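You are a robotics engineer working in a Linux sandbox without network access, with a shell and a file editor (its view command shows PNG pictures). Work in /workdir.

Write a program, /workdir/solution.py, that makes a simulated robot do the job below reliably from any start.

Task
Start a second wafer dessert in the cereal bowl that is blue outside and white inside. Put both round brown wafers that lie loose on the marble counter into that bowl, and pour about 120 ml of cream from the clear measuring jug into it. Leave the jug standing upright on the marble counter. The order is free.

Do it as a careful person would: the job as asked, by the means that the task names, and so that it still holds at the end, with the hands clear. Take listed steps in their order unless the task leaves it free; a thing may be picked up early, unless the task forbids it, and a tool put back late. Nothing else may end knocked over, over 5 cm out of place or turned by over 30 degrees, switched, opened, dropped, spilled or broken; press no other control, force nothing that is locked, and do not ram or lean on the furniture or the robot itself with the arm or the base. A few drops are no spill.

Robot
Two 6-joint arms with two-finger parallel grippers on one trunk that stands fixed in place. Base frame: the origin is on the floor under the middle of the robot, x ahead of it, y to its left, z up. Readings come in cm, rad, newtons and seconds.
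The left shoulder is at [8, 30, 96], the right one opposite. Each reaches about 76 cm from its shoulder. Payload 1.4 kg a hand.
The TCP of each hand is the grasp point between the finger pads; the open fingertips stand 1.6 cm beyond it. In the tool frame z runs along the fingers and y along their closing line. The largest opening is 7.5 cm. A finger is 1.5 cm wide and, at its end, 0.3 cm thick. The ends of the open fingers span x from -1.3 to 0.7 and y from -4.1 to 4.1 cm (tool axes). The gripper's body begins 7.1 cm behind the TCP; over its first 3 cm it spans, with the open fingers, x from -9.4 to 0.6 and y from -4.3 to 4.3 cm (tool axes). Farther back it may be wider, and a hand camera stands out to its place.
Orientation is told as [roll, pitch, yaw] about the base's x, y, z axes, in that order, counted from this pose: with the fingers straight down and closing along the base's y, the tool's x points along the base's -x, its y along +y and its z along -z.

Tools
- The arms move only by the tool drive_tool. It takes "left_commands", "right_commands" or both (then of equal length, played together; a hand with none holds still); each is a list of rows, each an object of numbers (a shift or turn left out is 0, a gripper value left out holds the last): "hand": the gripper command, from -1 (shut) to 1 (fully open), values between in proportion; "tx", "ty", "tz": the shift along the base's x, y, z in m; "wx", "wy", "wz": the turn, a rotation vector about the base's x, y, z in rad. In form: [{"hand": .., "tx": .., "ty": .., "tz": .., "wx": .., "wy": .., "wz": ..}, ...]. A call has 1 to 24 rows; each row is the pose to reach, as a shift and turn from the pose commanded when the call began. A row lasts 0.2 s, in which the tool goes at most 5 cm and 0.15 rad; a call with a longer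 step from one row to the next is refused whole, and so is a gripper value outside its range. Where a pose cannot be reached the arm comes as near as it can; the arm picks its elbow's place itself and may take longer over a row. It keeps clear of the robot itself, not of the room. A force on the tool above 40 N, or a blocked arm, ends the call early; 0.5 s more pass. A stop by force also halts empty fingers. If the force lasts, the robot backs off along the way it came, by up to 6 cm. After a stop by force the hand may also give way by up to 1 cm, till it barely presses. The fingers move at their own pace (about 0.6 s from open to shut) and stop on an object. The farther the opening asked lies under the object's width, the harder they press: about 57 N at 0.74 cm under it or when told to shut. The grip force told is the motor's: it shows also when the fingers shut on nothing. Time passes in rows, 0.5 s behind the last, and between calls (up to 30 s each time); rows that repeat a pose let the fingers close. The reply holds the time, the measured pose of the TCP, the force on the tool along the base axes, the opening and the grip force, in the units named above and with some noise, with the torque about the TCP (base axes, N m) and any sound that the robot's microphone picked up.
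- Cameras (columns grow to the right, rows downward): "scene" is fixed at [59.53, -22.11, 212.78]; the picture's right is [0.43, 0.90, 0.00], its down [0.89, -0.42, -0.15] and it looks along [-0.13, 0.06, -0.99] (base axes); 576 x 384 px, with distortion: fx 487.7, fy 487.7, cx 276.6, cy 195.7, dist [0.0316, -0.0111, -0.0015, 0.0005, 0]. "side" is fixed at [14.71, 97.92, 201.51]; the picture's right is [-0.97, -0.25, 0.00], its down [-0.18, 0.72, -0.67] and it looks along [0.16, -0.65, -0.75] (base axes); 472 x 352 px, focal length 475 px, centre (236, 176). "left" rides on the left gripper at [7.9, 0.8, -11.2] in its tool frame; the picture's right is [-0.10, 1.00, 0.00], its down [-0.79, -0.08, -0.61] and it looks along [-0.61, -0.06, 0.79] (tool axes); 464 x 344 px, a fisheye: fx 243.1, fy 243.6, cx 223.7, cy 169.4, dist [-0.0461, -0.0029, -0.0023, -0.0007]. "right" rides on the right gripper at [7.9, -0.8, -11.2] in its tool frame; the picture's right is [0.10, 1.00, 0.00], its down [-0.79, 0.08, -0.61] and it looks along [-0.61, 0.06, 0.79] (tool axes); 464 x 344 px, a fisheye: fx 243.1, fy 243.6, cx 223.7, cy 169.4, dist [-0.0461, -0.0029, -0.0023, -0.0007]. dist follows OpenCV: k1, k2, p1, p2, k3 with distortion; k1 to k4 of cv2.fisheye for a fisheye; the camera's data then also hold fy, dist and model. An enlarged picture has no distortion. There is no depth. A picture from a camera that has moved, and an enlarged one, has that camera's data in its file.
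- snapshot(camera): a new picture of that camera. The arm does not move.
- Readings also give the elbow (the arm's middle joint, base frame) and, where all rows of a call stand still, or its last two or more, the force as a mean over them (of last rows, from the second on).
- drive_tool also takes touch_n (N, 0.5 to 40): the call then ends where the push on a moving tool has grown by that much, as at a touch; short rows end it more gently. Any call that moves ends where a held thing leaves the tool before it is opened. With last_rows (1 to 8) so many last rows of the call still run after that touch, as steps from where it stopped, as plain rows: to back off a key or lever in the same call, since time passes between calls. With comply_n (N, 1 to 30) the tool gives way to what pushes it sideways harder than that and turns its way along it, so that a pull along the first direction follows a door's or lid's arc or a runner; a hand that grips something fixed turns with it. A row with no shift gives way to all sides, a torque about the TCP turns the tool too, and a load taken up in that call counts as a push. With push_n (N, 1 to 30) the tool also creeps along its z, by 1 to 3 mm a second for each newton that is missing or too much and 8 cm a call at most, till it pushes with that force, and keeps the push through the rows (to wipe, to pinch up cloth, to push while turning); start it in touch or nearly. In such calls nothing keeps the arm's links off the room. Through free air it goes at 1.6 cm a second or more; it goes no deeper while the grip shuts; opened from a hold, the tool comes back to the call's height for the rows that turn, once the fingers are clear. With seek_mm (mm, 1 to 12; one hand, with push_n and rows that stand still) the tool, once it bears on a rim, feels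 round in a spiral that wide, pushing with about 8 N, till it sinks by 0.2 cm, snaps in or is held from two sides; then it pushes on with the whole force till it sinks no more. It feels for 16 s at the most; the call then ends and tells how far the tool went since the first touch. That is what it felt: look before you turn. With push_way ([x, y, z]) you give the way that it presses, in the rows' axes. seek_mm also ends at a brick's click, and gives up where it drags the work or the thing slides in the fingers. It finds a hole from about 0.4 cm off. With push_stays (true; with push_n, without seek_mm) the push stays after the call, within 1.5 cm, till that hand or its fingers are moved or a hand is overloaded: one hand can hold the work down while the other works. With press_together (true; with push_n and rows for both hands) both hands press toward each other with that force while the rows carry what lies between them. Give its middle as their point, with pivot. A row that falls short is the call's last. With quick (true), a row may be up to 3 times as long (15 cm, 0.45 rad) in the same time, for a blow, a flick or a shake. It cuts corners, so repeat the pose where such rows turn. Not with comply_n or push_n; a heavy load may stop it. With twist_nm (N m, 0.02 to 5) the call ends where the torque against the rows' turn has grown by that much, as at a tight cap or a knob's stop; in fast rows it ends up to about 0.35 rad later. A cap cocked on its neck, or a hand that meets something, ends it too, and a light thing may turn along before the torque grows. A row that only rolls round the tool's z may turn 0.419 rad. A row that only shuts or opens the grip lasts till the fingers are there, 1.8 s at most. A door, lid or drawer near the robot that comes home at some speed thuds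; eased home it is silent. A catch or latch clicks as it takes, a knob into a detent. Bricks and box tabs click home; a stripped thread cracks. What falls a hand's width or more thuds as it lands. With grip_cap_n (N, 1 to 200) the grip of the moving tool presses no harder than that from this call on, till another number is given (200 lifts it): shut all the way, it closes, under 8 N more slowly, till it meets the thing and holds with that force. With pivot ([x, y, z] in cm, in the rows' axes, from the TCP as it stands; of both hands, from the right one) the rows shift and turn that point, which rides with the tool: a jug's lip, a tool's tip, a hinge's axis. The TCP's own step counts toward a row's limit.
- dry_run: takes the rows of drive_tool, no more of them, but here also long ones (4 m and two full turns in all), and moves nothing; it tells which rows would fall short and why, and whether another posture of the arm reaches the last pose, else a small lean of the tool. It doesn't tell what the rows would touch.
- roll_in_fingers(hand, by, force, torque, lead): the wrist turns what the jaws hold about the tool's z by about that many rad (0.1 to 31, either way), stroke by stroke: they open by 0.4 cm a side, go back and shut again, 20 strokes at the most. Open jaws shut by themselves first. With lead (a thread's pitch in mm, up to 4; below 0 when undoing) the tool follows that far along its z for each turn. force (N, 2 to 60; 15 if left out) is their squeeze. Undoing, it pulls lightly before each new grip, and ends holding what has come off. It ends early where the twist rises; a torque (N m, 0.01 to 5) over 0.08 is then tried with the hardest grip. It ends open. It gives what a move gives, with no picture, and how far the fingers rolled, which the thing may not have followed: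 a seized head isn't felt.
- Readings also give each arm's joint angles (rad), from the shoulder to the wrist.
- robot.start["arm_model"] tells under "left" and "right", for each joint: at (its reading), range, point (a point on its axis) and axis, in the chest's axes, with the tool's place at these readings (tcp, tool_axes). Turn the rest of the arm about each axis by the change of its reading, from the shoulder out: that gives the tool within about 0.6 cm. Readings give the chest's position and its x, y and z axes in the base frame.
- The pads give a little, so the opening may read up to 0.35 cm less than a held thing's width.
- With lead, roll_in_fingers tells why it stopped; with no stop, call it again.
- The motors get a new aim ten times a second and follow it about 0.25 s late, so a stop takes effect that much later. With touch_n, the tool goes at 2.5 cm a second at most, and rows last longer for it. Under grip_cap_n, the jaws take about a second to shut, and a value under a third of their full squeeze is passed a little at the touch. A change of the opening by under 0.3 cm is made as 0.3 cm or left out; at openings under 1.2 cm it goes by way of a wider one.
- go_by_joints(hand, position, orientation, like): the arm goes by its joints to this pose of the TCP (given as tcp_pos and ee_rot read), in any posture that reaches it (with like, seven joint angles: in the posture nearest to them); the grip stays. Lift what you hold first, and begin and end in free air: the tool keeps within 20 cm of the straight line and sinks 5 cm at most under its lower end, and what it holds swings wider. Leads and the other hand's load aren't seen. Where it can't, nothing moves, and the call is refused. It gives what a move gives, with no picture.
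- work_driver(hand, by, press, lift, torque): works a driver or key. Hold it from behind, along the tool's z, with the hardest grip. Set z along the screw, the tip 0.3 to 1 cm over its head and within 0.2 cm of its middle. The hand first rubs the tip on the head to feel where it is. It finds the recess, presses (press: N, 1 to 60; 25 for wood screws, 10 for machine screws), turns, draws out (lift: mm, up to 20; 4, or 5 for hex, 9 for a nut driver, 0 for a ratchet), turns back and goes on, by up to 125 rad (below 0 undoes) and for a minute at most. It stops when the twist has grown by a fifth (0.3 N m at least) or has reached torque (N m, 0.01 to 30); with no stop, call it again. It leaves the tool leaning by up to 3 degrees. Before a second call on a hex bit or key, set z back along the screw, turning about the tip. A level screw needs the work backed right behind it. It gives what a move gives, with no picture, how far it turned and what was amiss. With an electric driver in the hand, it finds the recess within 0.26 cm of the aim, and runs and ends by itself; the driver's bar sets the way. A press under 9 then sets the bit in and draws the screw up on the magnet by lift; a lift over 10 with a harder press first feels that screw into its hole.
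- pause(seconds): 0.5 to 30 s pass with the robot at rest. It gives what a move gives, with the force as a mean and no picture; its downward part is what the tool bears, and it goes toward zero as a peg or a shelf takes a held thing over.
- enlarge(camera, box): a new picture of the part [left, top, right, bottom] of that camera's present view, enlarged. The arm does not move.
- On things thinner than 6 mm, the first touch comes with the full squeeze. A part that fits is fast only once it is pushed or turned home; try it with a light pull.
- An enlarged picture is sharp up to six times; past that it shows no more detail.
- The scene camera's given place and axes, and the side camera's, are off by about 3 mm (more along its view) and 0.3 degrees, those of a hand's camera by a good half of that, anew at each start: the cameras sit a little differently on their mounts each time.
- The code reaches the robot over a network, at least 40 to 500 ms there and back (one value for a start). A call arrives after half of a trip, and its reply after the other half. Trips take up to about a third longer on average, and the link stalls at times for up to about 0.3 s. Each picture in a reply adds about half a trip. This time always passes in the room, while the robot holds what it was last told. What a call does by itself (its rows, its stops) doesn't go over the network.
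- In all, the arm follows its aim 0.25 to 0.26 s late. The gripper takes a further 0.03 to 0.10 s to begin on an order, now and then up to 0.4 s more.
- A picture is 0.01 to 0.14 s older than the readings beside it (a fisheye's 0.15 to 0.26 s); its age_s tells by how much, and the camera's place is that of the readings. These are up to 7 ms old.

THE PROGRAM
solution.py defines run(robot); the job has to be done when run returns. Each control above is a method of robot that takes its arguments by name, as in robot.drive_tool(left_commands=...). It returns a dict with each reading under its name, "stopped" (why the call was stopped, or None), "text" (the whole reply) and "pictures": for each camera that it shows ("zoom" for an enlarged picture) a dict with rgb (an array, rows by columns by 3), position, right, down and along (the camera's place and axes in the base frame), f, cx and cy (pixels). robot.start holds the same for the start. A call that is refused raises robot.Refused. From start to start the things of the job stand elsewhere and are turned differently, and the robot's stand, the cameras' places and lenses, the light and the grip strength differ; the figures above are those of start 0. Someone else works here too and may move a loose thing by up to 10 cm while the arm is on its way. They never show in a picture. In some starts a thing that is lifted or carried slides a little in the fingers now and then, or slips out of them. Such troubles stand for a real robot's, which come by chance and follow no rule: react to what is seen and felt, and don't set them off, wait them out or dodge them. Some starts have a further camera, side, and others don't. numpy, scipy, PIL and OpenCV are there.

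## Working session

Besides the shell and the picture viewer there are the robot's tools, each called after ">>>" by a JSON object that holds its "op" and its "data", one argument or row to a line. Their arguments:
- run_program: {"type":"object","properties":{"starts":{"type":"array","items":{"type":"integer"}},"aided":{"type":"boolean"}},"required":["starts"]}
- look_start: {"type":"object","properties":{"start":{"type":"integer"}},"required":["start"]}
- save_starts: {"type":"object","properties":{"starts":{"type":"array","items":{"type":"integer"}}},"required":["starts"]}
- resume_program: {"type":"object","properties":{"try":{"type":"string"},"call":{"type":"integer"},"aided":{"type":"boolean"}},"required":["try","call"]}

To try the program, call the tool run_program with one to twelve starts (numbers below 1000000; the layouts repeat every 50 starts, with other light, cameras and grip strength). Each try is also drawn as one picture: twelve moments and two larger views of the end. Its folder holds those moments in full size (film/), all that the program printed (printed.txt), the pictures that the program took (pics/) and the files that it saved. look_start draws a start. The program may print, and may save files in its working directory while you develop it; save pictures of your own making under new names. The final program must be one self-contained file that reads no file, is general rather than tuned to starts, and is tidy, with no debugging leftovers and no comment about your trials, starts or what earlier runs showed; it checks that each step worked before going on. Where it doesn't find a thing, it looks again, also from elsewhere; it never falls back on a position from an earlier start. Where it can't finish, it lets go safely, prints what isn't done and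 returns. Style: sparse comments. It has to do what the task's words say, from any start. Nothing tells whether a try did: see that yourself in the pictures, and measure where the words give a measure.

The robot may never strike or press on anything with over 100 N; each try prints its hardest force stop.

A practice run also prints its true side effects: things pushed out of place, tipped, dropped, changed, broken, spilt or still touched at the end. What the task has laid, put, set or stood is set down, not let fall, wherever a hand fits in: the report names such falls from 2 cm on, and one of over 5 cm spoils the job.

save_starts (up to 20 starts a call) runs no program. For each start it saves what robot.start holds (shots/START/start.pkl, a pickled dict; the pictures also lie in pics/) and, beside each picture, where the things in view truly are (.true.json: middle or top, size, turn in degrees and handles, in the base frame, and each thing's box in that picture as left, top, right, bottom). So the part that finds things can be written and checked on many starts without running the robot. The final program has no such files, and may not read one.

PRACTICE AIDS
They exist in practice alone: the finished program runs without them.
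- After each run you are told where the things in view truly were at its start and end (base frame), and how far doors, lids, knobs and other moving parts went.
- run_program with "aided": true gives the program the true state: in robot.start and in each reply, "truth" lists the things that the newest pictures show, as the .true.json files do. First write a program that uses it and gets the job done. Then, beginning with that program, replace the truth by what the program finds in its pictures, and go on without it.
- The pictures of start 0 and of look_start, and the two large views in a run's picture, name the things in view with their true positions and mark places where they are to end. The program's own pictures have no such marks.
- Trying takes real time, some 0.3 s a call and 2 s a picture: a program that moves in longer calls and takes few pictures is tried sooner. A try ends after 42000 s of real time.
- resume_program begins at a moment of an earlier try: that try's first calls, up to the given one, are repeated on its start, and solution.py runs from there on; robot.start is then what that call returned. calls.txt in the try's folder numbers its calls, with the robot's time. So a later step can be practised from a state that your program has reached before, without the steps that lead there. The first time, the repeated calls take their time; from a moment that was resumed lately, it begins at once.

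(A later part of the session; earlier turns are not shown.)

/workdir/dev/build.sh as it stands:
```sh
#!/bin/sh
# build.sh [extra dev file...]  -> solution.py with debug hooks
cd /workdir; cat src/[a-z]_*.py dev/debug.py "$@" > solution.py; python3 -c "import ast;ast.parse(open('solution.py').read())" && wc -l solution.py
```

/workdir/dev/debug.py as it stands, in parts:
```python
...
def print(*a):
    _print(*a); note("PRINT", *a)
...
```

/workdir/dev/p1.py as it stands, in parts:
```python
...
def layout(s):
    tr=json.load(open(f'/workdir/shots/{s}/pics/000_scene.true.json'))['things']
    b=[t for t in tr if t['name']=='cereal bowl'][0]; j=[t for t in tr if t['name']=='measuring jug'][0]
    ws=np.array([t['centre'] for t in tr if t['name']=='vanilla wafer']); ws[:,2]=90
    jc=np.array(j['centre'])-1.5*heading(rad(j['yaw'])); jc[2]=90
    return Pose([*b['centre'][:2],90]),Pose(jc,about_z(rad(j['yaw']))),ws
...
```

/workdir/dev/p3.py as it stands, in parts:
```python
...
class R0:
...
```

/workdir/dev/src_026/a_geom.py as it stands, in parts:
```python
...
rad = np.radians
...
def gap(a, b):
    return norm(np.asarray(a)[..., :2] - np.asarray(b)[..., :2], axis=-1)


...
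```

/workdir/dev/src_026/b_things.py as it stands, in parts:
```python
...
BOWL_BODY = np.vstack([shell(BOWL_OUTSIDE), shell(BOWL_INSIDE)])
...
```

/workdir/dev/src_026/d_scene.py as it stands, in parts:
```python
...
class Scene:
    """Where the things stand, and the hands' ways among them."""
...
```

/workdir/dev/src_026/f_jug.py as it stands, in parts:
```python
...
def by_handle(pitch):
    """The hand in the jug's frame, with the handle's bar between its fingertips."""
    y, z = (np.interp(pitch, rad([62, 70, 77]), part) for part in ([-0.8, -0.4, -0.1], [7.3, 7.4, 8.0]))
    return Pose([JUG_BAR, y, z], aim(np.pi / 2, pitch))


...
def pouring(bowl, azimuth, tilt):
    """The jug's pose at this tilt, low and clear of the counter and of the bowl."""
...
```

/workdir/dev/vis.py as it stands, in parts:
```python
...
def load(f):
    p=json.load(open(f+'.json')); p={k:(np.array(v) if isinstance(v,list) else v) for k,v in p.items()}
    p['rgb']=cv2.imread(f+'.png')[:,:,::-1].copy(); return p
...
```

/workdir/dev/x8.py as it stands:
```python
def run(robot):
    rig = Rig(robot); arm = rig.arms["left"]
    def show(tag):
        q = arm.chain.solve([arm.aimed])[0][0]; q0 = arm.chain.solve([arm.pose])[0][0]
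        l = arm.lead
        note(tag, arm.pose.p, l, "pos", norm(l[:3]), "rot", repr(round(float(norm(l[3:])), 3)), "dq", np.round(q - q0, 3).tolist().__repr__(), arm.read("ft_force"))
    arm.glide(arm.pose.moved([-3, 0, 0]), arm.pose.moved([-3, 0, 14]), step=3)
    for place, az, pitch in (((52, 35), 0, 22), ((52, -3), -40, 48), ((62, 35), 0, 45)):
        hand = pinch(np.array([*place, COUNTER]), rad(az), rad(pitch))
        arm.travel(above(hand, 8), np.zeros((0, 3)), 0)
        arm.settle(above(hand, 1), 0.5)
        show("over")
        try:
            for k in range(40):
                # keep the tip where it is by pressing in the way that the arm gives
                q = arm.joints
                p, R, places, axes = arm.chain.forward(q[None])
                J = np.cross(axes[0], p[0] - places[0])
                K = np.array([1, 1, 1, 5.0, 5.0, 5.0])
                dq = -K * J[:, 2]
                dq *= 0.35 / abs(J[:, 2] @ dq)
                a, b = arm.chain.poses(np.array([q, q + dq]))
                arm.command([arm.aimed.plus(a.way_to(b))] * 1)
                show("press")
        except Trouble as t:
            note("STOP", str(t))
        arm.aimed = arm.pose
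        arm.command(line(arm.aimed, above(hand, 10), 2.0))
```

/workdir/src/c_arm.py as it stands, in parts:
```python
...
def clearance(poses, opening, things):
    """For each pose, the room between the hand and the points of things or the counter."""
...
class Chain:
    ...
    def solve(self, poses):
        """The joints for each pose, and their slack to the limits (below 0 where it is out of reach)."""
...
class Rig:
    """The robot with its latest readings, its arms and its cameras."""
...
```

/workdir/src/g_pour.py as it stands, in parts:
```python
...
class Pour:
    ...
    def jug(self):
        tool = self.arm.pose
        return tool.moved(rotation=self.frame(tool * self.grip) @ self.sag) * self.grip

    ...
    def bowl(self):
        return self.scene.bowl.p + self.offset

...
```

```bash
cd /workdir; grep -v TRUE runs/027_start7/log.txt | cut -c1-200 | tail -6; grep -h "U0\|bar \| P " runs/026_start7/log.txt | cut -c1-220 | head -20; echo; grep -h "U0\|bar \| P " runs/026_start4/log.txt | cut -c1-220 | head -12; echo; grep -h " go " runs/026_start4/log.txt | cut -c1-160 | head -20
```

```text
#118 t119 press [60.41 35.23 91.08] [-5.75 -0.84 -9.85 -0.03  0.29  0.  ] pos 11.44 rot 0.293 dq [0.005, 0.121, 0.093, 0.078, 0.005, 0.005] [-10.7  -1.4  24.7]
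#119 t120 press [60.4  35.3  91.04] [ -5.92  -0.93 -10.16  -0.03   0.3    0.  ] pos 11.80 rot 0.302 dq [0.007, 0.127, 0.094, 0.08, 0.008, 0.006] [-12.9  -0.7  24.8]
#120 t121 press [60.34 35.24 90.95] [ -6.04  -0.89 -10.42  -0.03   0.31   0.  ] pos 12.08 rot 0.31 dq [0.005, 0.135, 0.092, 0.083, 0.006, 0.005] [-11.6  -0.3  26.2]
#121 t122 press [60.27 35.22 90.81] [ -6.15  -0.88 -10.63  -0.03   0.31   0.  ] pos 12.31 rot 0.312 dq [0.005, 0.137, 0.098, 0.076, 0.006, 0.006] [-9.4  0.9 27.6]
#122 t123 TEXT 1 stopped stops so far: 3 | stopped in row 1 (left hand): the arm was blocked (hand on something outside); the commanded pose is now the measured one
#122 t123 STOP the move stopped in row 1 (left hand): the arm was blocked (hand on something outside)
#108 t182 U0 288.45 0.22
#118 t194 bar 0.97 54.4 offset [-1.73  0.28  1.79] sag [-1.91  3.08  0.  ]
#147 t247 U0 287.23 0.22
#156 t257 bar 0.96 54.1 offset [-1.71  0.31  1.72] sag [-1.94  2.65  0.  ]
#183 t304 U0 288.62 0.22
#194 t315 bar 0.96 54.3 offset [-1.81  0.29  1.96] sag [-2.14  3.35  0.  ]
#223 t367 U0 289.01 0.23
#231 t376 bar 0.97 54.0 offset [-1.84  0.27  1.91] sag [-2.24  3.57  0.  ]
#280 t467 U0 290.15 0.22
#290 t479 bar 0.97 53.8 offset [-1.76  0.33  1.9 ] sag [-2.33  3.54  0.  ]
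#316 t520 U0 291.35 0.22
#325 t530 bar 0.97 54.1 offset [-1.62  0.27  1.77] sag [-2.35  3.24  0.  ]
#351 t572 P 51.20 B 0.00 J 0.00 T 0.00 = 0.00 rate 0.00 lip [-1.16 -2.52 13.16] sag [-0.94  5.25  0.  ] lead [-1.13  0.54  5.5  -0.07 -0.13 -0.02]
#354 t574 P 55.06 B 0.00 J -0.07 T 0.00 = 0.00 rate 0.00 lip [-1.3  -2.58 13.74] sag [-1.15  5.26  0.  ] lead [-1.01  0.45  4.26 -0.05 -0.1  -0.01]
#357 t576 P 56.00 B 0.00 J 1.40 T 0.00 = 0.00 rate 0.00 lip [-1.39 -2.37 13.53] sag [-1.37  5.42  0.  ] lead [-1.06  0.57  4.2  -0.07 -0.11 -0.02]
#360 t578 P 57.24 B 0.00 J 4.95 T 0.00 = 0.00 rate 0.00 lip [-1.4  -2.29 12.76] sag [-1.61  5.63  0.  ] lead [-1.14  0.54  4.68 -0.07 -0.11 -0.02]
#363 t580 P 58.28 B 0.00 J 4.39 T 0.00 = 0.00 rate 0.00 lip [-1.48 -2.35 12.33] sag [-1.67  5.71  0.  ] lead [-1.2   0.6   4.8  -0.06 -0.12 -0.02]
#366 t582 P 58.72 B 0.00 J 4.57 T 0.00 = 0.00 rate 0.00 lip [-1.5  -2.22 12.19] sag [-1.88  5.83  0.  ] lead [-1.21  0.58  4.85 -0.07 -0.12 -0.02]
#369 t584 P 59.38 B 0.00 J 7.81 T 0.00 = 0.00 rate 0.00 lip [-1.56 -2.24 11.92] sag [-2.03  6.    0.  ] lead [-1.21  0.63  4.93 -0.07 -0.12 -0.03]
#372 t585 P 60.16 B 0.00 J 13.06 T 0.00 = 0.00 rate 0.00 lip [-1.46 -2.29 12.14] sag [-2.21  6.24  0.  ] lead [-1.16  0.61  4.54 -0.06 -0.11 -0.02]

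#86 t145 U0 364.84 0.27
#93 t155 bar 0.97 50.7 offset [0.28 0.19 0.31] sag [0.77 1.34 0.  ]
#121 t203 P 49.36 B 0.00 J 0.00 T 0.00 = 0.00 rate 0.00 lip [-0.8  -2.77 13.68] sag [0.68 0.27 0.  ] lead [-0.28  0.3   7.11 -0.09 -0.17  0.  ]
#124 t205 P 52.38 B 0.00 J 0.61 T 0.00 = 0.00 rate 0.00 lip [-0.77 -2.7  12.94] sag [0.66 0.5  0.  ] lead [-0.38  0.35  7.06 -0.09 -0.17 -0.  ]
#127 t207 P 53.24 B 0.00 J 1.12 T 0.00 = 0.00 rate 0.00 lip [-0.88 -2.43 12.3 ] sag [0.66 0.65 0.  ] lead [-0.45  0.22  7.46 -0.1  -0.17 -0.  ]
#130 t209 P 54.41 B 0.00 J 0.44 T 0.00 = 0.00 rate 0.00 lip [-1.06 -2.52 12.05] sag [0.58 0.72 0.  ] lead [-0.41  0.26  7.35 -0.09 -0.17 -0.  ]
#133 t211 P 55.45 B nan J -22.72 T 0.00 = -16.04 rate 0.00 lip [-1.09 -2.55 11.87] sag [0.26 0.41 0.  ] lead [-0.33  0.25  7.36 -0.1  -0.17 -0.  ]
#136 t213 P 56.10 B nan J 6.98 T 0.00 = -4.42 rate 0.00 lip [-1.21 -2.54 11.65] sag [0.23 0.66 0.  ] lead [-0.31  0.29  7.32 -0.09 -0.17 -0.01]
#139 t215 P 56.92 B nan J -5.67 T 0.00 = -3.69 rate 0.57 lip [-1.   -2.61 11.67] sag [0.1  0.54 0.  ] lead [-0.3   0.31  7.16 -0.09 -0.17 -0.  ]
#142 t217 P 57.23 B nan J 15.59 T 0.00 = 13.70 rate 5.46 lip [-1.04 -2.47 11.54] sag [0.11 0.89 0.  ] lead [-0.39  0.3   7.13 -0.1  -0.16 -0.  ]
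#145 t219 P 58.25 B 81.26 J 20.96 T 25.32 = 18.90 rate 3.37 lip [-0.93 -2.57 11.32] sag [0.32 1.13 0.  ] lead [-0.34  0.39  7.07 -0.09 -0.17 -0.  ]
#148 t221 P 58.21 B 75.12 J 38.32 T 31.78 = 38.01 rate 7.33 lip [-1.   -2.48 11.42] sag [0.31 1.45 0.  ] lead [-0.44  0.38  6.95 -0.09 -0.17 -0.  ]

#97 t158 go [-0.25  0.11 -2.27] [1.66 2.38 0.15] 0.96 [ 0.11 -0.02  1.48 -0.01 -0.02  0.  ]
#98 t159 go [-0.49  0.4  -1.86] [2.35 3.65 0.45] 0.96 [ 0.6  -0.42  3.34 -0.06 -0.08 -0.  ]
#99 t160 go [-0.47  0.42 -1.83] [2.24 3.71 0.46] 0.96 [ 1.07 -0.84  5.17 -0.09 -0.15 -0.01]
#100 t162 go [-0.44  0.47 -1.83] [2.5  3.49 0.54] 0.96 [ 1.1  -0.99  5.22 -0.11 -0.17 -0.02]
#101 t164 go [-0.05  0.03 -1.26] [1.06 1.17 0.3 ] 0.96 [ 1.05 -0.93  6.06 -0.12 -0.18 -0.03]
#102 t166 go [-0.01  0.01 -0.61] [ 0.46  0.73 -0.03] 0.96 [ 1.09 -0.96  6.63 -0.12 -0.19 -0.03]
#103 t168 go [ 0.13 -0.13  0.52] [-0.3  -0.14  0.09] 0.96 [ 0.99 -0.85  6.09 -0.12 -0.19 -0.03]
#105 t171 go [-0.33  0.28 -1.8 ] [ 0.98  1.73 -0.87] 0.96 [ 1.15 -0.99  6.89 -0.12 -0.2  -0.01]
#106 t174 go [-0.41  0.16 -1.77] [ 0.91  1.44 -0.51] 0.96 [ 1.24 -0.88  7.32 -0.11 -0.19 -0.01]
#107 t177 go [ 0.23 -0.45  1.32] [-1.25 -2.03 -0.44] 0.96 [ 1.02 -0.41  5.87 -0.09 -0.16  0.  ]
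#108 t180 go [-0.17  0.15  0.17] [-0.63 -0.46 -0.68] 0.96 [ 1.08 -0.45  4.79 -0.06 -0.13  0.01]
#109 t184 go [ 0.26 -0.36  0.55] [-1.09 -1.37 -0.33] 0.96 [ 0.83 -0.1   4.42 -0.05 -0.11  0.02]
#110 t185 go [-0.13  0.04 -0.03] [-0.27 -0.07 -0.07] 0.96 [ 0.96 -0.14  4.45 -0.04 -0.11  0.02]
#114 t190 go [-0.35  0.05 -4.37] [3.84 3.75 0.4 ] 0.96 [ 0.97  0.17  6.34 -0.06 -0.13  0.01]
#115 t194 go [ 0.33 -0.03 -0.35] [0.95 1.14 0.24] 0.96 [ 0.55  0.24  6.66 -0.08 -0.15  0.01]
#116 t197 go [ 0.57 -0.25 -0.33] [-0.11  0.69  0.24] 0.96 [ 0.16  0.29  6.91 -0.08 -0.16  0.  ]
#117 t200 go [ 0.35  0.02 -0.62] [0.32 0.68 0.31] 0.96 [-0.11  0.18  7.49 -0.09 -0.17 -0.  ]
#119 t203 go [ 0.22 -0.16  0.37] [-0.25  0.06 -0.02] 0.96 [-0.28  0.3   7.11 -0.09 -0.17  0.  ]
#122 t205 go [ 0.18 -0.09  0.06] [-0.11  0.01  0.23] 0.96 [-0.38  0.35  7.06 -0.09 -0.17 -0.  ]
#176 t239 go [-0.61  0.43  0.33] [-0.49  0.16 -0.07] 0.96 [ 0.09 -0.17  4.6  -0.06 -0.12  0.  ]
```

```bash
cd /workdir; for r in 014_start0 014_start1 016_start2 017_start1 017_start16; do echo == $r; grep -h "U0\|bar \| P " runs/$r/log.txt | cut -c1-200 | head -4;  grep -h " go " runs/$r/log.txt | cut -c1-160 | sed -n 4,8p; done; head -c 1500 runs/026_start7/calls.txt; ls runs/026_start7
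```

```text
== 014_start0
== 014_start1
== 016_start2
== 017_start1
#96 t144 U0 412.26 0.30
#106 t155 bar 0.96 56.1 offset [ 0.57  0.26 -0.15] sag [2.04 5.69 0.  ]
#130 t187 P 46.72 B 0.00 J 0.00 T 0.00 = 0.00 rate 0.00 lip [-0.03 -2.71 12.31] sag [1.58 4.75 0.  ]
#133 t189 P 50.04 B 0.00 J -2.59 T 0.00 = 0.00 rate 0.00 lip [ 0.06 -2.76 12.04] sag [1.88 4.34 0.  ]
#114 t163 go [-0.05  0.2  -0.57] [1.59 1.13 0.37] 0.96 [[-0.44  0.79  3.01] [ 0.06 -0.03  0.01]]
#115 t166 go [-0.54  0.08 -0.2 ] [ 0.56  2.14 -0.2 ] 0.96 [[0.1  0.72 3.21] [ 0.05 -0.07  0.01]]
#116 t168 go [-0.55 -0.16 -0.65] [ 0.24  2.02 -0.47] 0.96 [[0.65 0.88 3.85] [ 0.04 -0.1   0.02]]
#117 t170 go [-0.51  0.2  -0.8 ] [0.25 1.94 0.34] 0.96 [[1.15 0.68 4.65] [ 0.04 -0.13  0.01]]
#118 t173 go [-0.44  0.07 -0.5 ] [-0.37  1.8   0.4 ] 0.96 [[1.59 0.61 5.14] [ 0.05 -0.17  0.  ]]
== 017_start16
#135 t213 U0 300.83 0.22
#146 t227 bar 0.99 52.4 offset [-0.12  0.45  0.27] sag [ 0.63 -1.15  0.  ]
#168 t256 P 50.37 B 0.00 J 0.00 T 0.00 = 0.00 rate 0.00 lip [ 0.65 -2.94 10.82] sag [-0.33  0.24  0.  ]
#171 t259 P 54.76 B 0.00 J -0.80 T 0.00 = 0.00 rate 0.00 lip [ 0.65 -2.86 10.43] sag [-0.03  0.09  0.  ]
#153 t234 go [ 0.17  0.08 -0.21] [0.38 0.08 0.  ] 0.96 [[-0.22  0.75  3.9 ] [ 0.03 -0.06  0.04]]
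#155 t237 go [-0.27 -0.07 -0.03] [0.3  0.6  0.85] 0.96 [[0.05 0.82 3.93] [ 0.03 -0.07  0.02]]
#156 t240 go [-0.62 -0.03 -1.14] [-0.75  2.68  0.27] 0.96 [[0.67 0.85 5.06] [ 0.04 -0.12  0.02]]
#157 t242 go [-0.13  0.04 -0.87] [-0.82  1.63  0.62] 0.96 [[0.8  0.81 5.93] [ 0.05 -0.15  0.01]]
#161 t246 go [ 0.02  0.16 -0.6 ] [ 0.19  0.83 -0.14] 0.96 [[0.79 0.65 6.53] [ 0.05 -0.16  0.01]]
1 1.6 s drive_tool
2 3.3 s drive_tool
3 5.6 s drive_tool
4 7.9 s drive_tool
5 8.1 s snapshot
6 9.1 s enlarge
7 9.8 s enlarge
8 16.6 s drive_tool
9 16.8 s enlarge
10 18.6 s drive_tool
11 19.4 s drive_tool
12 19.6 s enlarge
13 20.8 s drive_tool
14 21.7 s drive_tool
15 22.7 s drive_tool
16 25.4 s drive_tool
17 25.5 s enlarge
18 28.9 s drive_tool
19 31.1 s drive_tool
20 35.7 s drive_tool
21 35.8 s enlarge
22 37.3 s drive_tool
23 38.4 s drive_tool
24 38.6 s enlarge
25 40.6 s drive_tool
26 42.0 s drive_tool
27 43.7 s drive_tool
28 44.5 s drive_tool
29 46.0 s drive_tool
30 48.3 s drive_tool
31 53.6 s drive_tool
32 53.8 s snapshot
33 54.7 s enlarge
34 55.4 s enlarge
35 60.4 s drive_tool
36 60.5 s enlarge
37 62.5 s drive_tool
38 63.4 s drive_tool
39 64.3 s drive_tool
40 64.4 s enlarge
41 65.4 s drive_tool
42 66.3 s drive_tool
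43 69.0 s drive_tool
44 69.2 s enlarge
45 72.6 s drive_tool
46 72.7 s enlarge
47 76.0 s drive_tool
48 78.3 s drive_tool
49 81.3 s drive_tool
50 81.4 s enlarge
51 83.0 s drive_tool
52 84.2 s drive_tool
53 85.1 s drive_tool
54 85.3 s enlarge
55 87.3 s drive_tool
56 88.4 s drive_tool
57 90.1 s drive_tool
58 91.0 s drive_tool
59 92.5 s drive_tool
60 94.7 s drive_tool
61 99.9 s drive_tool
62 100.0 s snapshot
63 101.1 s enlarge
64 101.9 s enlarge
65 108.8 s drive_tool
66 109.0 s enlarge
67 111.5 s drive_tool
68 112.4 s drive_tool
69 112.6 s enlarge
70 114.0 s drive_tool
71 115.1 s drive_tool
72 116.2 s drive_tool
73 117.5 s drive_tool
74 120.8 s drive_tool
75 122.7 s dcalls.txt
film
film.png
log.txt
pics
printed.txt
solution.pygrep: runs/014_start0/log.txt: No such file or directory
grep: runs/014_start0/log.txt: No such file or directory
grep: runs/014_start1/log.txt: No such file or directory
grep: runs/014_start1/log.txt: No such file or directory
```

```bash
cd /workdir; python3 - <<'E'
import json,glob
for s in range(40):
    f=glob.glob(f"shots/{s}/**/*scene*.true.json",recursive=True)[0]
    t=json.load(open(f)); t=t if isinstance(t,list) else t.get("things",t)
    o={}
    for x in t: o.setdefault(x["name"],[]).append(x)
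    b=o["cereal bowl"][0]; j=o["measuring jug"][0]
    print(s,"bowl",b["centre"][:2],"jug",j["centre"][:2],j.get("yaw"),"wafers",[w["centre"][:2] for w in o.get("vanilla wafer",[]) if w["centre"][2]<91])
E
python3 - <<'E'
import pickle,numpy as np
st=pickle.load(open("/workdir/shots/7/start.pkl","rb"))
m=st["arm_model"]["left"]
for k in m: print(k, np.round(np.array(m[k],float),2).tolist())
E
```

```text
0 bowl [58.0, 2.9] jug [47.5, -22.9] 6.0 wafers [[53.3, 18.3], [45.1, -2.1]]
1 bowl [58.5, -6.4] jug [47.2, -23.2] -8.0 wafers [[49.2, 8.6], [46.8, -11.4]]
2 bowl [49.1, 1.6] jug [47.9, -22.5] -95.0 wafers [[42.3, 25.7], [37.6, -6.0]]
3 bowl [52.7, 1.4] jug [41.8, -23.4] 134.0 wafers [[53.3, 23.2], [39.6, -3.1]]
4 bowl [66.7, 10.6] jug [56.4, -17.6] 159.0 wafers [[57.2, 23.7], [54.4, 3.5]]
5 bowl [44.5, -1.2] jug [50.7, -35.2] 158.0 wafers [[49.1, 21.1], [38.5, -16.3]]
6 bowl [69.3, 9.8] jug [59.6, -9.8] 77.0 wafers [[55.4, 25.6], [50.7, 4.8]]
7 bowl [66.4, 9.4] jug [62.2, -18.9] 28.0 wafers [[54.5, 23.3], [50.7, 6.5]]
8 bowl [56.9, 6.3] jug [56.1, -27.3] -22.0 wafers [[57.5, 22.6], [42.7, 3.2]]
9 bowl [45.9, 6.4] jug [51.8, -23.9] 35.0 wafers [[60.3, 28.6], [44.1, -5.3]]
10 bowl [58.1, 8.9] jug [48.4, -9.7] 17.0 wafers [[57.8, 27.9], [45.0, 7.5]]
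11 bowl [58.0, 0.5] jug [53.0, -27.7] 148.0 wafers [[52.6, 14.7], [46.6, -1.6]]
12 bowl [57.9, 2.0] jug [58.6, -30.2] 89.0 wafers [[46.3, 22.0], [44.3, -3.8]]
13 bowl [50.4, -0.3] jug [49.0, -25.9] -104.0 wafers [[49.9, 16.7], [44.6, -13.3]]
14 bowl [66.3, 4.3] jug [58.9, -22.9] -176.0 wafers [[72.8, 21.6], [52.8, -1.3]]
15 bowl [58.2, -3.6] jug [48.9, -29.1] -179.0 wafers [[47.2, 11.6], [44.3, -10.2]]
16 bowl [68.1, -0.3] jug [58.7, -26.8] 47.0 wafers [[63.1, 21.9], [52.1, -6.5]]
17 bowl [55.3, 0.7] jug [55.4, -21.2] 146.0 wafers [[54.6, 17.2], [44.4, -7.9]]
18 bowl [66.0, 12.0] jug [64.0, -13.2] -55.0 wafers [[57.6, 23.0], [55.0, 6.9]]
19 bowl [56.9, 0.7] jug [45.2, -23.3] -174.0 wafers [[50.2, 21.0], [43.4, -6.1]]
20 bowl [56.0, 2.0] jug [51.5, -16.3] -81.0 wafers [[52.3, 24.9], [42.0, -1.6]]
21 bowl [54.7, 7.3] jug [51.5, -28.0] -143.0 wafers [[53.1, 23.0], [42.8, 3.7]]
22 bowl [50.6, -10.8] jug [49.8, -31.8] -124.0 wafers [[51.5, 10.6], [37.4, -18.0]]
23 bowl [54.6, 2.0] jug [51.1, -23.0] 134.0 wafers [[55.3, 25.6], [43.0, -4.7]]
24 bowl [57.0, 0.6] jug [46.2, -23.3] -9.0 wafers [[45.5, 13.8], [43.8, -6.8]]
25 bowl [51.9, -3.7] jug [49.0, -30.6] 39.0 wafers [[49.7, 14.2], [39.8, -13.9]]
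26 bowl [53.5, -3.1] jug [41.8, -33.6] -102.0 wafers [[54.5, 17.5], [41.1, -8.6]]
27 bowl [56.9, 0.6] jug [55.1, -28.3] 101.0 wafers [[56.0, 18.4], [44.0, -6.7]]
28 bowl [47.1, 7.9] jug [52.7, -15.8] 169.0 wafers [[63.4, 17.0], [45.0, -3.8]]
29 bowl [66.8, 2.4] jug [60.3, -23.0] 173.0 wafers [[69.3, 21.0], [51.6, -1.3]]
30 bowl [56.8, -1.2] jug [55.2, -29.4] -71.0 wafers [[52.4, 22.1], [44.0, -13.9]]
31 bowl [56.0, 2.0] jug [53.7, -23.7] -113.0 wafers [[60.7, 21.0], [46.3, -8.4]]
32 bowl [55.9, 12.5] jug [50.5, -23.0] 170.0 wafers [[46.2, 29.8], [42.9, 1.2]]
33 bowl [48.4, 6.3] jug [56.8, -18.8] 82.0 wafers [[61.5, 19.3], [44.4, -7.5]]
34 bowl [49.7, -0.8] jug [47.2, -33.7] 138.0 wafers [[56.4, 16.9], [45.3, -15.5]]
35 bowl [51.9, -1.1] jug [42.9, -22.5] -118.0 wafers [[54.5, 22.0], [38.9, -3.8]]
36 bowl [48.0, 1.2] jug [54.7, -31.7] 179.0 wafers [[52.5, 19.3], [43.5, -11.7]]
37 bowl [56.0, -3.0] jug [54.3, -30.6] -23.0 wafers [[49.6, 18.7], [44.4, -10.6]]
38 bowl [55.5, 2.9] jug [51.2, -22.4] 82.0 wafers [[56.6, 24.9], [43.0, -3.0]]
39 bowl [64.6, 0.2] jug [62.6, -22.2] -25.0 wafers [[56.8, 24.9], [49.7, -7.9]]
at [0.01, 0.47, 0.0, 1.63, 1.04, 1.57, -0.0]
range [[-2.58, 3.02], [-1.54, 2.06], [0.0, 0.0], [0.03, 3.05], [-1.54, 1.54], [0.03, 3.11], [-2.06, 2.06]]
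point [[6.0, 30.0, -4.09], [8.0, 29.98, 0.0], [8.0, 29.98, 0.0], [19.85, 29.88, 23.59], [44.09, 29.66, 16.61], [48.1, 29.63, 9.25], [44.18, 29.65, 5.68]]
axis [[0.0, 0.0, -1.0], [0.01, 1.0, 0.0], [0.0, 0.0, 0.0], [0.01, 1.0, 0.0], [0.01, 1.0, 0.0], [1.0, -0.01, 0.01], [-0.01, 0.0, 1.0]]
slides [0.0, 0.0, 0.0, 0.0, 0.0, 0.0, 0.0]
tcp [39.9, 29.64, -7.45]
tool_axes [[-1.0, 0.01, -0.01], [0.01, 1.0, -0.0], [0.01, -0.0, -1.0]]
```

```bash
cd /workdir; sed -e 's/for place, az, pitch in .*/for place, az, pitch in (((42, 36), 0, 62), ((37, 36), 0, 5), ((42, 8), -60, 62)):/' -e 's/0.35 \/ abs/0.4 \/ abs/' dev/x8.py > dev/x12.py; sh dev/build.sh dev/x12.py
```

```text
1516 solution.py
```

>>> {"op": "run_program", "data": {
  "starts": [2]
}}

```text
start 2: the program ran to its end; ended at 76 s after 78 calls; force stops 3, the hardest at 45 N; side effects: none; picture: runs/033_start2/film.png
truly, at the start (base frame, cm): vanilla wafer middle [42.3, 25.7, 90.4], turned 142.0 degrees; cereal bowl middle [49.1, 1.6, 93.4], turned -176.0 degrees; vanilla wafer middle [37.6, -6.0, 90.4], turned 167.0 degrees; measuring jug middle [47.9, -22.5, 97.2], turned -95.0 degrees; counter front top [46.0, -5.0, 90.0], turned -90.0 degrees; kitchen scale tare button middle [54.8, 59.9, 91.9], slid to -0.0 (shut 0.0, open 0.2); top utensil unit drawer middle [57.3, 53.0, 78.0], slid to 0.0 (shut 0.0, open 47.5); stemless glass middle [72.0, 44.0, 96.0], turned -92.0 degrees
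truly, at the end (base frame, cm): vanilla wafer middle [42.3, 25.7, 90.4], turned 142.0 degrees; cereal bowl middle [49.1, 1.6, 93.4], turned -176.0 degrees; vanilla wafer middle [37.6, -6.0, 90.4], turned 167.0 degrees; measuring jug middle [47.9, -22.5, 97.2], turned -95.0 degrees; counter front top [46.0, -5.0, 90.0], turned -90.0 degrees
truly, parts that move: kitchen scale tare button slides from 0 (shut) to 2 (open) mm: -0 at the start, -0 to -0 on the way, -0 at the end; top utensil unit drawer slides from 0 (shut) to 475 (open) mm: 0 at the start, 0 to 0 on the way, 0 at the end; second utensil unit drawer slides from 0 (shut) to 475 (open) mm: 0 at the start, 0 to 0 on the way, 0 at the end; left dish cupboard door turns from 0 (shut) to 108 (open) degrees: 0 at the start, 0 to 0 on the way, 0 at the end
```

```bash
cd /workdir; grep -B3 "TEXT" runs/033_start2/log.txt | cut -c1-260; grep over runs/033_start2/log.txt | cut -c1-200
```

```text
#1 t1 TEXT 6  left hand out of reach, approached as far as the arm can: row 2 (row 2: joint 4 at its end (1 is at the shoulder); short by 2.7 cm and 0.0 rad)
--
#30 t27 press [40.69 36.08 90.32] [-7.36 -1.45 -8.89 -0.07  0.4   0.02] pos 11.63 rot 0.41 dq [0.006, 0.117, 0.051, 0.244, 0.049, -0.019] [-19.6  -0.2  26.2]
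#31 t28 press [40.88 36.11 90.27] [-7.8  -1.54 -9.24 -0.07  0.42  0.02] pos 12.19 rot 0.43 dq [0.009, 0.119, 0.054, 0.258, 0.058, -0.019] [-22.1  -1.7  27.2]
#32 t29 press [40.99 36.15 90.24] [-8.17 -1.64 -9.61 -0.07  0.44  0.02] pos 12.72 rot 0.449 dq [0.01, 0.126, 0.055, 0.269, 0.061, -0.02] [-21.4  -1.5  29.6]
#33 t30 TEXT 1 stopped stops so far: 1, the hardest at 45 N | stopped in row 1 (left hand): the force on the tool passed its limit at 45 N (the readings are from after the stop); the commanded pose is now the measured one
--
#56 t52 press [36.96 35.93 90.8 ] [-0.91 -0.39 -5.14 -0.04  0.07 -0.01] pos 5.23 rot 0.081 dq [-0.004, 0.098, 0.091, -0.113, -0.026, -0.018] [-0.9 -0.1 33.6]
#57 t53 press [36.97 35.91 90.79] [-0.99 -0.4  -5.53 -0.04  0.07 -0.01] pos 5.63 rot 0.085 dq [-0.005, 0.104, 0.099, -0.124, -0.027, -0.019] [-0.7  0.9 35.7]
#58 t54 press [36.97 35.96 90.76] [-1.06 -0.47 -5.9  -0.04  0.07 -0.02] pos 6.01 rot 0.085 dq [-0.002, 0.108, 0.109, -0.137, -0.025, -0.019] [-0.7  0.2 37.3]
#59 t54 TEXT 1 stopped stops so far: 2, the hardest at 45 N | stopped in row 1 (left hand): the force on the tool passed its limit at 41 N (the readings are from after the stop); the commanded pose is now the measured one
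--
#74 t72 press [41.58  9.99 92.2 ] [-3.45 -0.04 -4.98  0.04  0.12 -0.07] pos 6.06 rot 0.146 dq [0.019, 0.069, 0.073, 0.01, -0.037, -0.044] [-5.6  3.1 33.1]
#75 t72 press [41.6   9.96 92.14] [-3.68  0.1  -5.32  0.05  0.13 -0.07] pos 6.47 rot 0.157 dq [0.017, 0.074, 0.078, 0.013, -0.039, -0.045] [-7.6  2.8 34.6]
#76 t73 press [41.47  9.99 91.98] [-3.76  0.18 -5.56  0.05  0.14 -0.07] pos 6.71 rot 0.165 dq [0.017, 0.081, 0.076, 0.017, -0.037, -0.045] [-7.3  5.7 37.2]
#77 t74 TEXT 1 stopped stops so far: 3, the hardest at 45 N | stopped in row 1 (left hand): the force on the tool passed its limit at 41 N (the readings are from after the stop); the commanded pose is now the measured one
#3 t6 over [40.24 36.34 92.4 ] [-0.01 -0.09 -0.23 -0.01  0.01  0.  ] pos 0.25 rot 0.011 dq [0.002, 0.007, -0.002, 0.003, 0.001, 0.006] [-0.7  1.   2.3]
#36 t36 over [37.59 36.17 93.02] [ 0.51  0.    0.63 -0.01 -0.04 -0.01] pos 0.81 rot 0.043 dq [-0.004, -0.02, -0.002, -0.015, -0.017, -0.016] [-0.3 -0.5  1.4]
#64 t64 over [41.39  9.86 93.02] [-1.18 -0.95 -1.82  0.01  0.01 -0.07] pos 2.37 rot 0.073 dq [0.021, 0.039, 0.028, -0.032, -0.039, -0.04] [-9.2  6.4 22.9]
```

```bash
cd /workdir; cat dev/t.py; cat dev/p3.py
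```

```text
import sys,json,glob,pickle; sys.path.insert(0,'/workdir/dev')
for f in sorted(glob.glob('/workdir/src/[a-c]_*.py')): exec(compile(open(f).read(),f,'exec'))
np.set_printoptions(precision=2,suppress=True,linewidth=160)
def lv(f):
    import vis; return View(vis.load(f[:-4] if f.endswith('.png') else f))
def draw(view,edges,pose,k=2,im=None,col=(0,0,255)):
    if im is None: im=cv2.resize(view.rgb[:,:,::-1].astype('u1'),None,fx=k,fy=k,interpolation=cv2.INTER_CUBIC)
    for e in edges:
        for u in view.project(pose(e.points if isinstance(e,Edge) else e)):
            if np.abs(u).max()<5000: cv2.circle(im,tuple(((u+.5)*k-.5).round().astype(int).tolist()),1,col,-1)
    return im
def sheet(ims,cols,w=None,out='/workdir/dev/m1.png'):
    if w: ims=[cv2.resize(i,None,fx=w/i.shape[1],fy=w/i.shape[1],interpolation=cv2.INTER_AREA) for i in ims]
    W=max(i.shape[1] for i in ims);H=max(i.shape[0] for i in ims); c=np.zeros((H*-(-len(ims)//cols),W*cols,3),'u1')
    for k,i in enumerate(ims): c[k//cols*H:k//cols*H+i.shape[0],k%cols*W:k%cols*W+i.shape[1]]=i
    cv2.imwrite(out,c)
from p1 import *
for f in sorted(glob.glob('/workdir/src/[d-h]_*.py')): exec(compile(open(f).read(),f,'exec'))
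def note(*a): pass
class R0:
    def __init__(s,n): s.start=pickle.load(open(f'/workdir/shots/{n}/start.pkl','rb'))
def plan(s,bowl,jug,ws):
    j=Scene(Rig(R0(s))); j.bowl,j.jug=bowl,jug; t0=time.time(); o=f'{s} y{np.degrees(j.jug.yaw):.0f}: '
    try:
        for w in ws:
            m=WaferMove(j,w); h=m.release; sp=h(FINGERTIP); j.brown=np.vstack([j.brown]+[sp+ring(r,0,AROUND[::3]) for r in (.3,.6,.9,1.1,1.3)])
            o+=f'{m.arm.side[0]} az{np.degrees(m.azimuth):.0f} p{np.degrees(m.pitch):.0f}->{np.degrees(np.arccos(-h.R[2,2])):.0f} {sp[0]:.0f},{sp[1]:.0f} h{sp[2]-.75:.1f}; '
        for _ in range(5):
            arm,hand,az,st=plan_pour(j)
            if max(st.off(j.jug))<.01: o+=f'POUR {arm.side[0]} p{np.degrees(np.arccos(-hand.R[2,2])):.0f} b{np.degrees(az):.0f}'; break
            a,h,js=plan_swivel(j,st); o+=f'[{a.side[0]} p{np.degrees(np.arccos(-h.R[2,2])):.0f} {np.degrees(js[-1].yaw):.0f}/{np.degrees(st.yaw):.0f} dy{js[-1].p[1]-j.jug.p[1]:.0f}] '; j.jug=js[-1]
    except Trouble as e: o+='!!! '+str(e)
    print(o,f'{time.time()-t0:.0f}s',flush=True)
if __name__=='__main__':
  for s in map(int,sys.argv[1:]) if sys.argv[1:] else range(40): plan(s,*layout(s))
```

```bash
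cd /workdir/dev; cat > p4.py <<'E'
from p3 import *
for s in map(int,sys.argv[1:]):
    sc=Scene(Rig(R0(s))); sc.bowl,sc.jug,_=layout(s); bowl=sc.bowl(BOWL_BODY)
    print("layout",s,sc.bowl.p,sc.jug.p)
    for arm in sc.arms:
        sh=arm.chain.points[1]
        for pitch in (62,70,77):
            hand=by_handle(rad(pitch)); o=f"{arm.side[0]} p{pitch}: "
            for az in range(10,116,10):
                js=[pouring(sc.bowl.p,rad(az),rad(t)) for t in (0,25,45,60,78)]
                ps=[j*hand for j in js]
                q,sl=arm.chain.solve(ps); room=clearance(ps,1.0,bowl)
                reach=max(gap(j([0,0,4]),sh) for j in js)
                o+=f"{az}:{sl.min():.2f}/{sl.argmin()}/{room.min():.0f}/{reach:.0f} " if sl.min()>-0.1 else f"{az}:x{sl.argmin()} "
            print(o)
E
python3 p4.py 7 16 0 2
```

```text
layout 7 [66.4  9.4 90. ] [ 60.88 -19.6   90.  ]
l p62: 10:x4 20:x4 30:0.04/4/7/54 40:0.35/4/7/56 50:0.51/4/7/58 60:0.50/1/7/61 70:x0 80:x0 90:x0 100:x0 110:x0 
l p70: 10:x4 20:0.07/4/6/52 30:0.28/4/6/54 40:0.49/4/6/56 50:0.68/4/6/58 60:0.66/4/6/61 70:0.30/0/6/64 80:x0 90:x0 100:x0 110:x0 
l p77: 10:x4 20:0.18/4/5/52 30:0.39/4/5/54 40:0.62/4/5/56 50:0.66/4/5/58 60:0.64/4/5/61 70:0.49/0/5/64 80:x0 90:x0 100:x0 110:x1 
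r p62: 10:x4 20:x4 30:x4 40:x4 50:x4 60:x4 70:x4 80:x4 90:x4 100:x4 110:x4 
r p70: 10:x4 20:x4 30:x4 40:x4 50:x4 60:x4 70:x4 80:x4 90:x4 100:x4 110:x4 
r p77: 10:x4 20:x4 30:x4 40:x4 50:x4 60:x4 70:x4 80:x4 90:x4 100:x4 110:x4 
layout 16 [68.1 -0.3 90. ] [ 57.68 -27.9   90.  ]
l p62: 10:x4 20:x4 30:x4 40:x4 50:x4 60:x0 70:x0 80:x0 90:x0 100:x0 110:x0 
l p70: 10:x4 20:x4 30:-0.05/4/6/61 40:0.14/4/6/63 50:0.20/4/6/66 60:x0 70:x0 80:x0 90:x1 100:x0 110:x0 
l p77: 10:x4 20:-0.01/4/5/58 30:0.24/4/5/61 40:0.34/4/5/63 50:0.36/4/5/66 60:0.07/0/5/68 70:x0 80:x0 90:x0 100:x0 110:x0 
r p62: 10:x4 20:x4 30:x4 40:x4 50:x4 60:x4 70:x4 80:x4 90:x4 100:x4 110:x0 
r p70: 10:x4 20:x4 30:x4 40:x4 50:x4 60:x4 70:x4 80:-0.05/4/6/60 90:0.16/4/6/62 100:0.23/4/6/64 110:-0.07/0/6/67 
r p77: 10:x4 20:x4 30:x4 40:x4 50:x4 60:x4 70:-0.01/4/5/57 80:0.25/4/5/60 90:0.36/4/5/62 100:0.39/4/5/64 110:0.25/0/5/67 
layout 0 [58.   2.9 90. ] [ 46.01 -23.06  90.  ]
l p62: 10:x4 20:0.11/4/7/49 30:0.31/4/7/51 40:0.52/4/7/53 50:0.69/4/7/56 60:0.56/0/7/59 70:x0 80:x0 90:x0 100:x0 110:x0 
l p70: 10:0.03/4/6/46 20:0.23/4/6/49 30:0.45/4/6/51 40:0.68/4/6/53 50:0.66/4/6/56 60:0.64/4/6/59 70:0.27/0/6/62 80:x0 90:x0 100:x0 110:x0 
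l p77: 10:0.13/4/5/46 20:0.35/4/5/49 30:0.58/4/5/51 40:0.66/4/5/53 50:0.64/4/5/56 60:0.63/4/5/59 70:0.47/0/5/62 80:x0 90:x0 100:x0 110:x0 
r p62: 10:x4 20:x4 30:x4 40:x4 50:x4 60:x4 70:x4 80:0.12/4/7/51 90:0.32/4/7/54 100:0.53/4/7/56 110:0.69/4/7/59 
r p70: 10:x4 20:x4 30:x4 40:x4 50:x4 60:x4 70:0.04/4/6/49 80:0.24/4/6/51 90:0.46/4/6/54 100:0.69/4/6/56 110:0.66/4/6/59 
r p77: 10:x4 20:x4 30:x4 40:x4 50:x4 60:x4 70:0.15/4/5/49 80:0.36/4/5/51 90:0.59/4/5/54 100:0.66/4/5/56 110:0.64/4/5/59 
layout 2 [49.1  1.6 90. ] [ 48.03 -21.01  90.  ]
l p62: 10:0.02/4/7/41 20:0.20/4/7/43 30:0.42/4/7/46 40:0.65/4/7/48 50:0.67/4/7/51 60:0.64/4/7/54 70:0.27/0/7/56 80:x0 90:x0 100:x0 110:x0 
l p70: 10:0.12/4/6/41 20:0.34/4/6/43 30:0.57/4/6/46 40:0.67/4/6/48 50:0.65/4/6/51 60:0.63/4/6/54 70:0.55/0/6/56 80:x0 90:x0 100:x0 110:x0 
l p77: 10:0.23/4/5/41 20:0.46/4/5/43 30:0.67/4/5/46 40:0.65/4/5/48 50:0.64/4/5/51 60:0.62/4/5/54 70:0.61/4/5/56 80:0.16/0/5/59 90:x0 100:x0 110:x0 
r p62: 10:x4 20:x4 30:x4 40:x4 50:x4 60:x4 70:x4 80:0.03/4/7/43 90:0.21/4/7/45 100:0.43/4/7/48 110:0.66/4/7/50 
r p70: 10:x4 20:x4 30:x4 40:x4 50:x4 60:x4 70:x4 80:0.13/4/6/43 90:0.35/4/6/45 100:0.58/4/6/48 110:0.67/4/6/50 
r p77: 10:x3 20:x3 30:x4 40:x4 50:x4 60:x4 70:0.03/4/5/41 80:0.24/4/5/43 90:0.48/4/5/45 100:0.67/4/5/48 110:0.65/4/5/50 
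```

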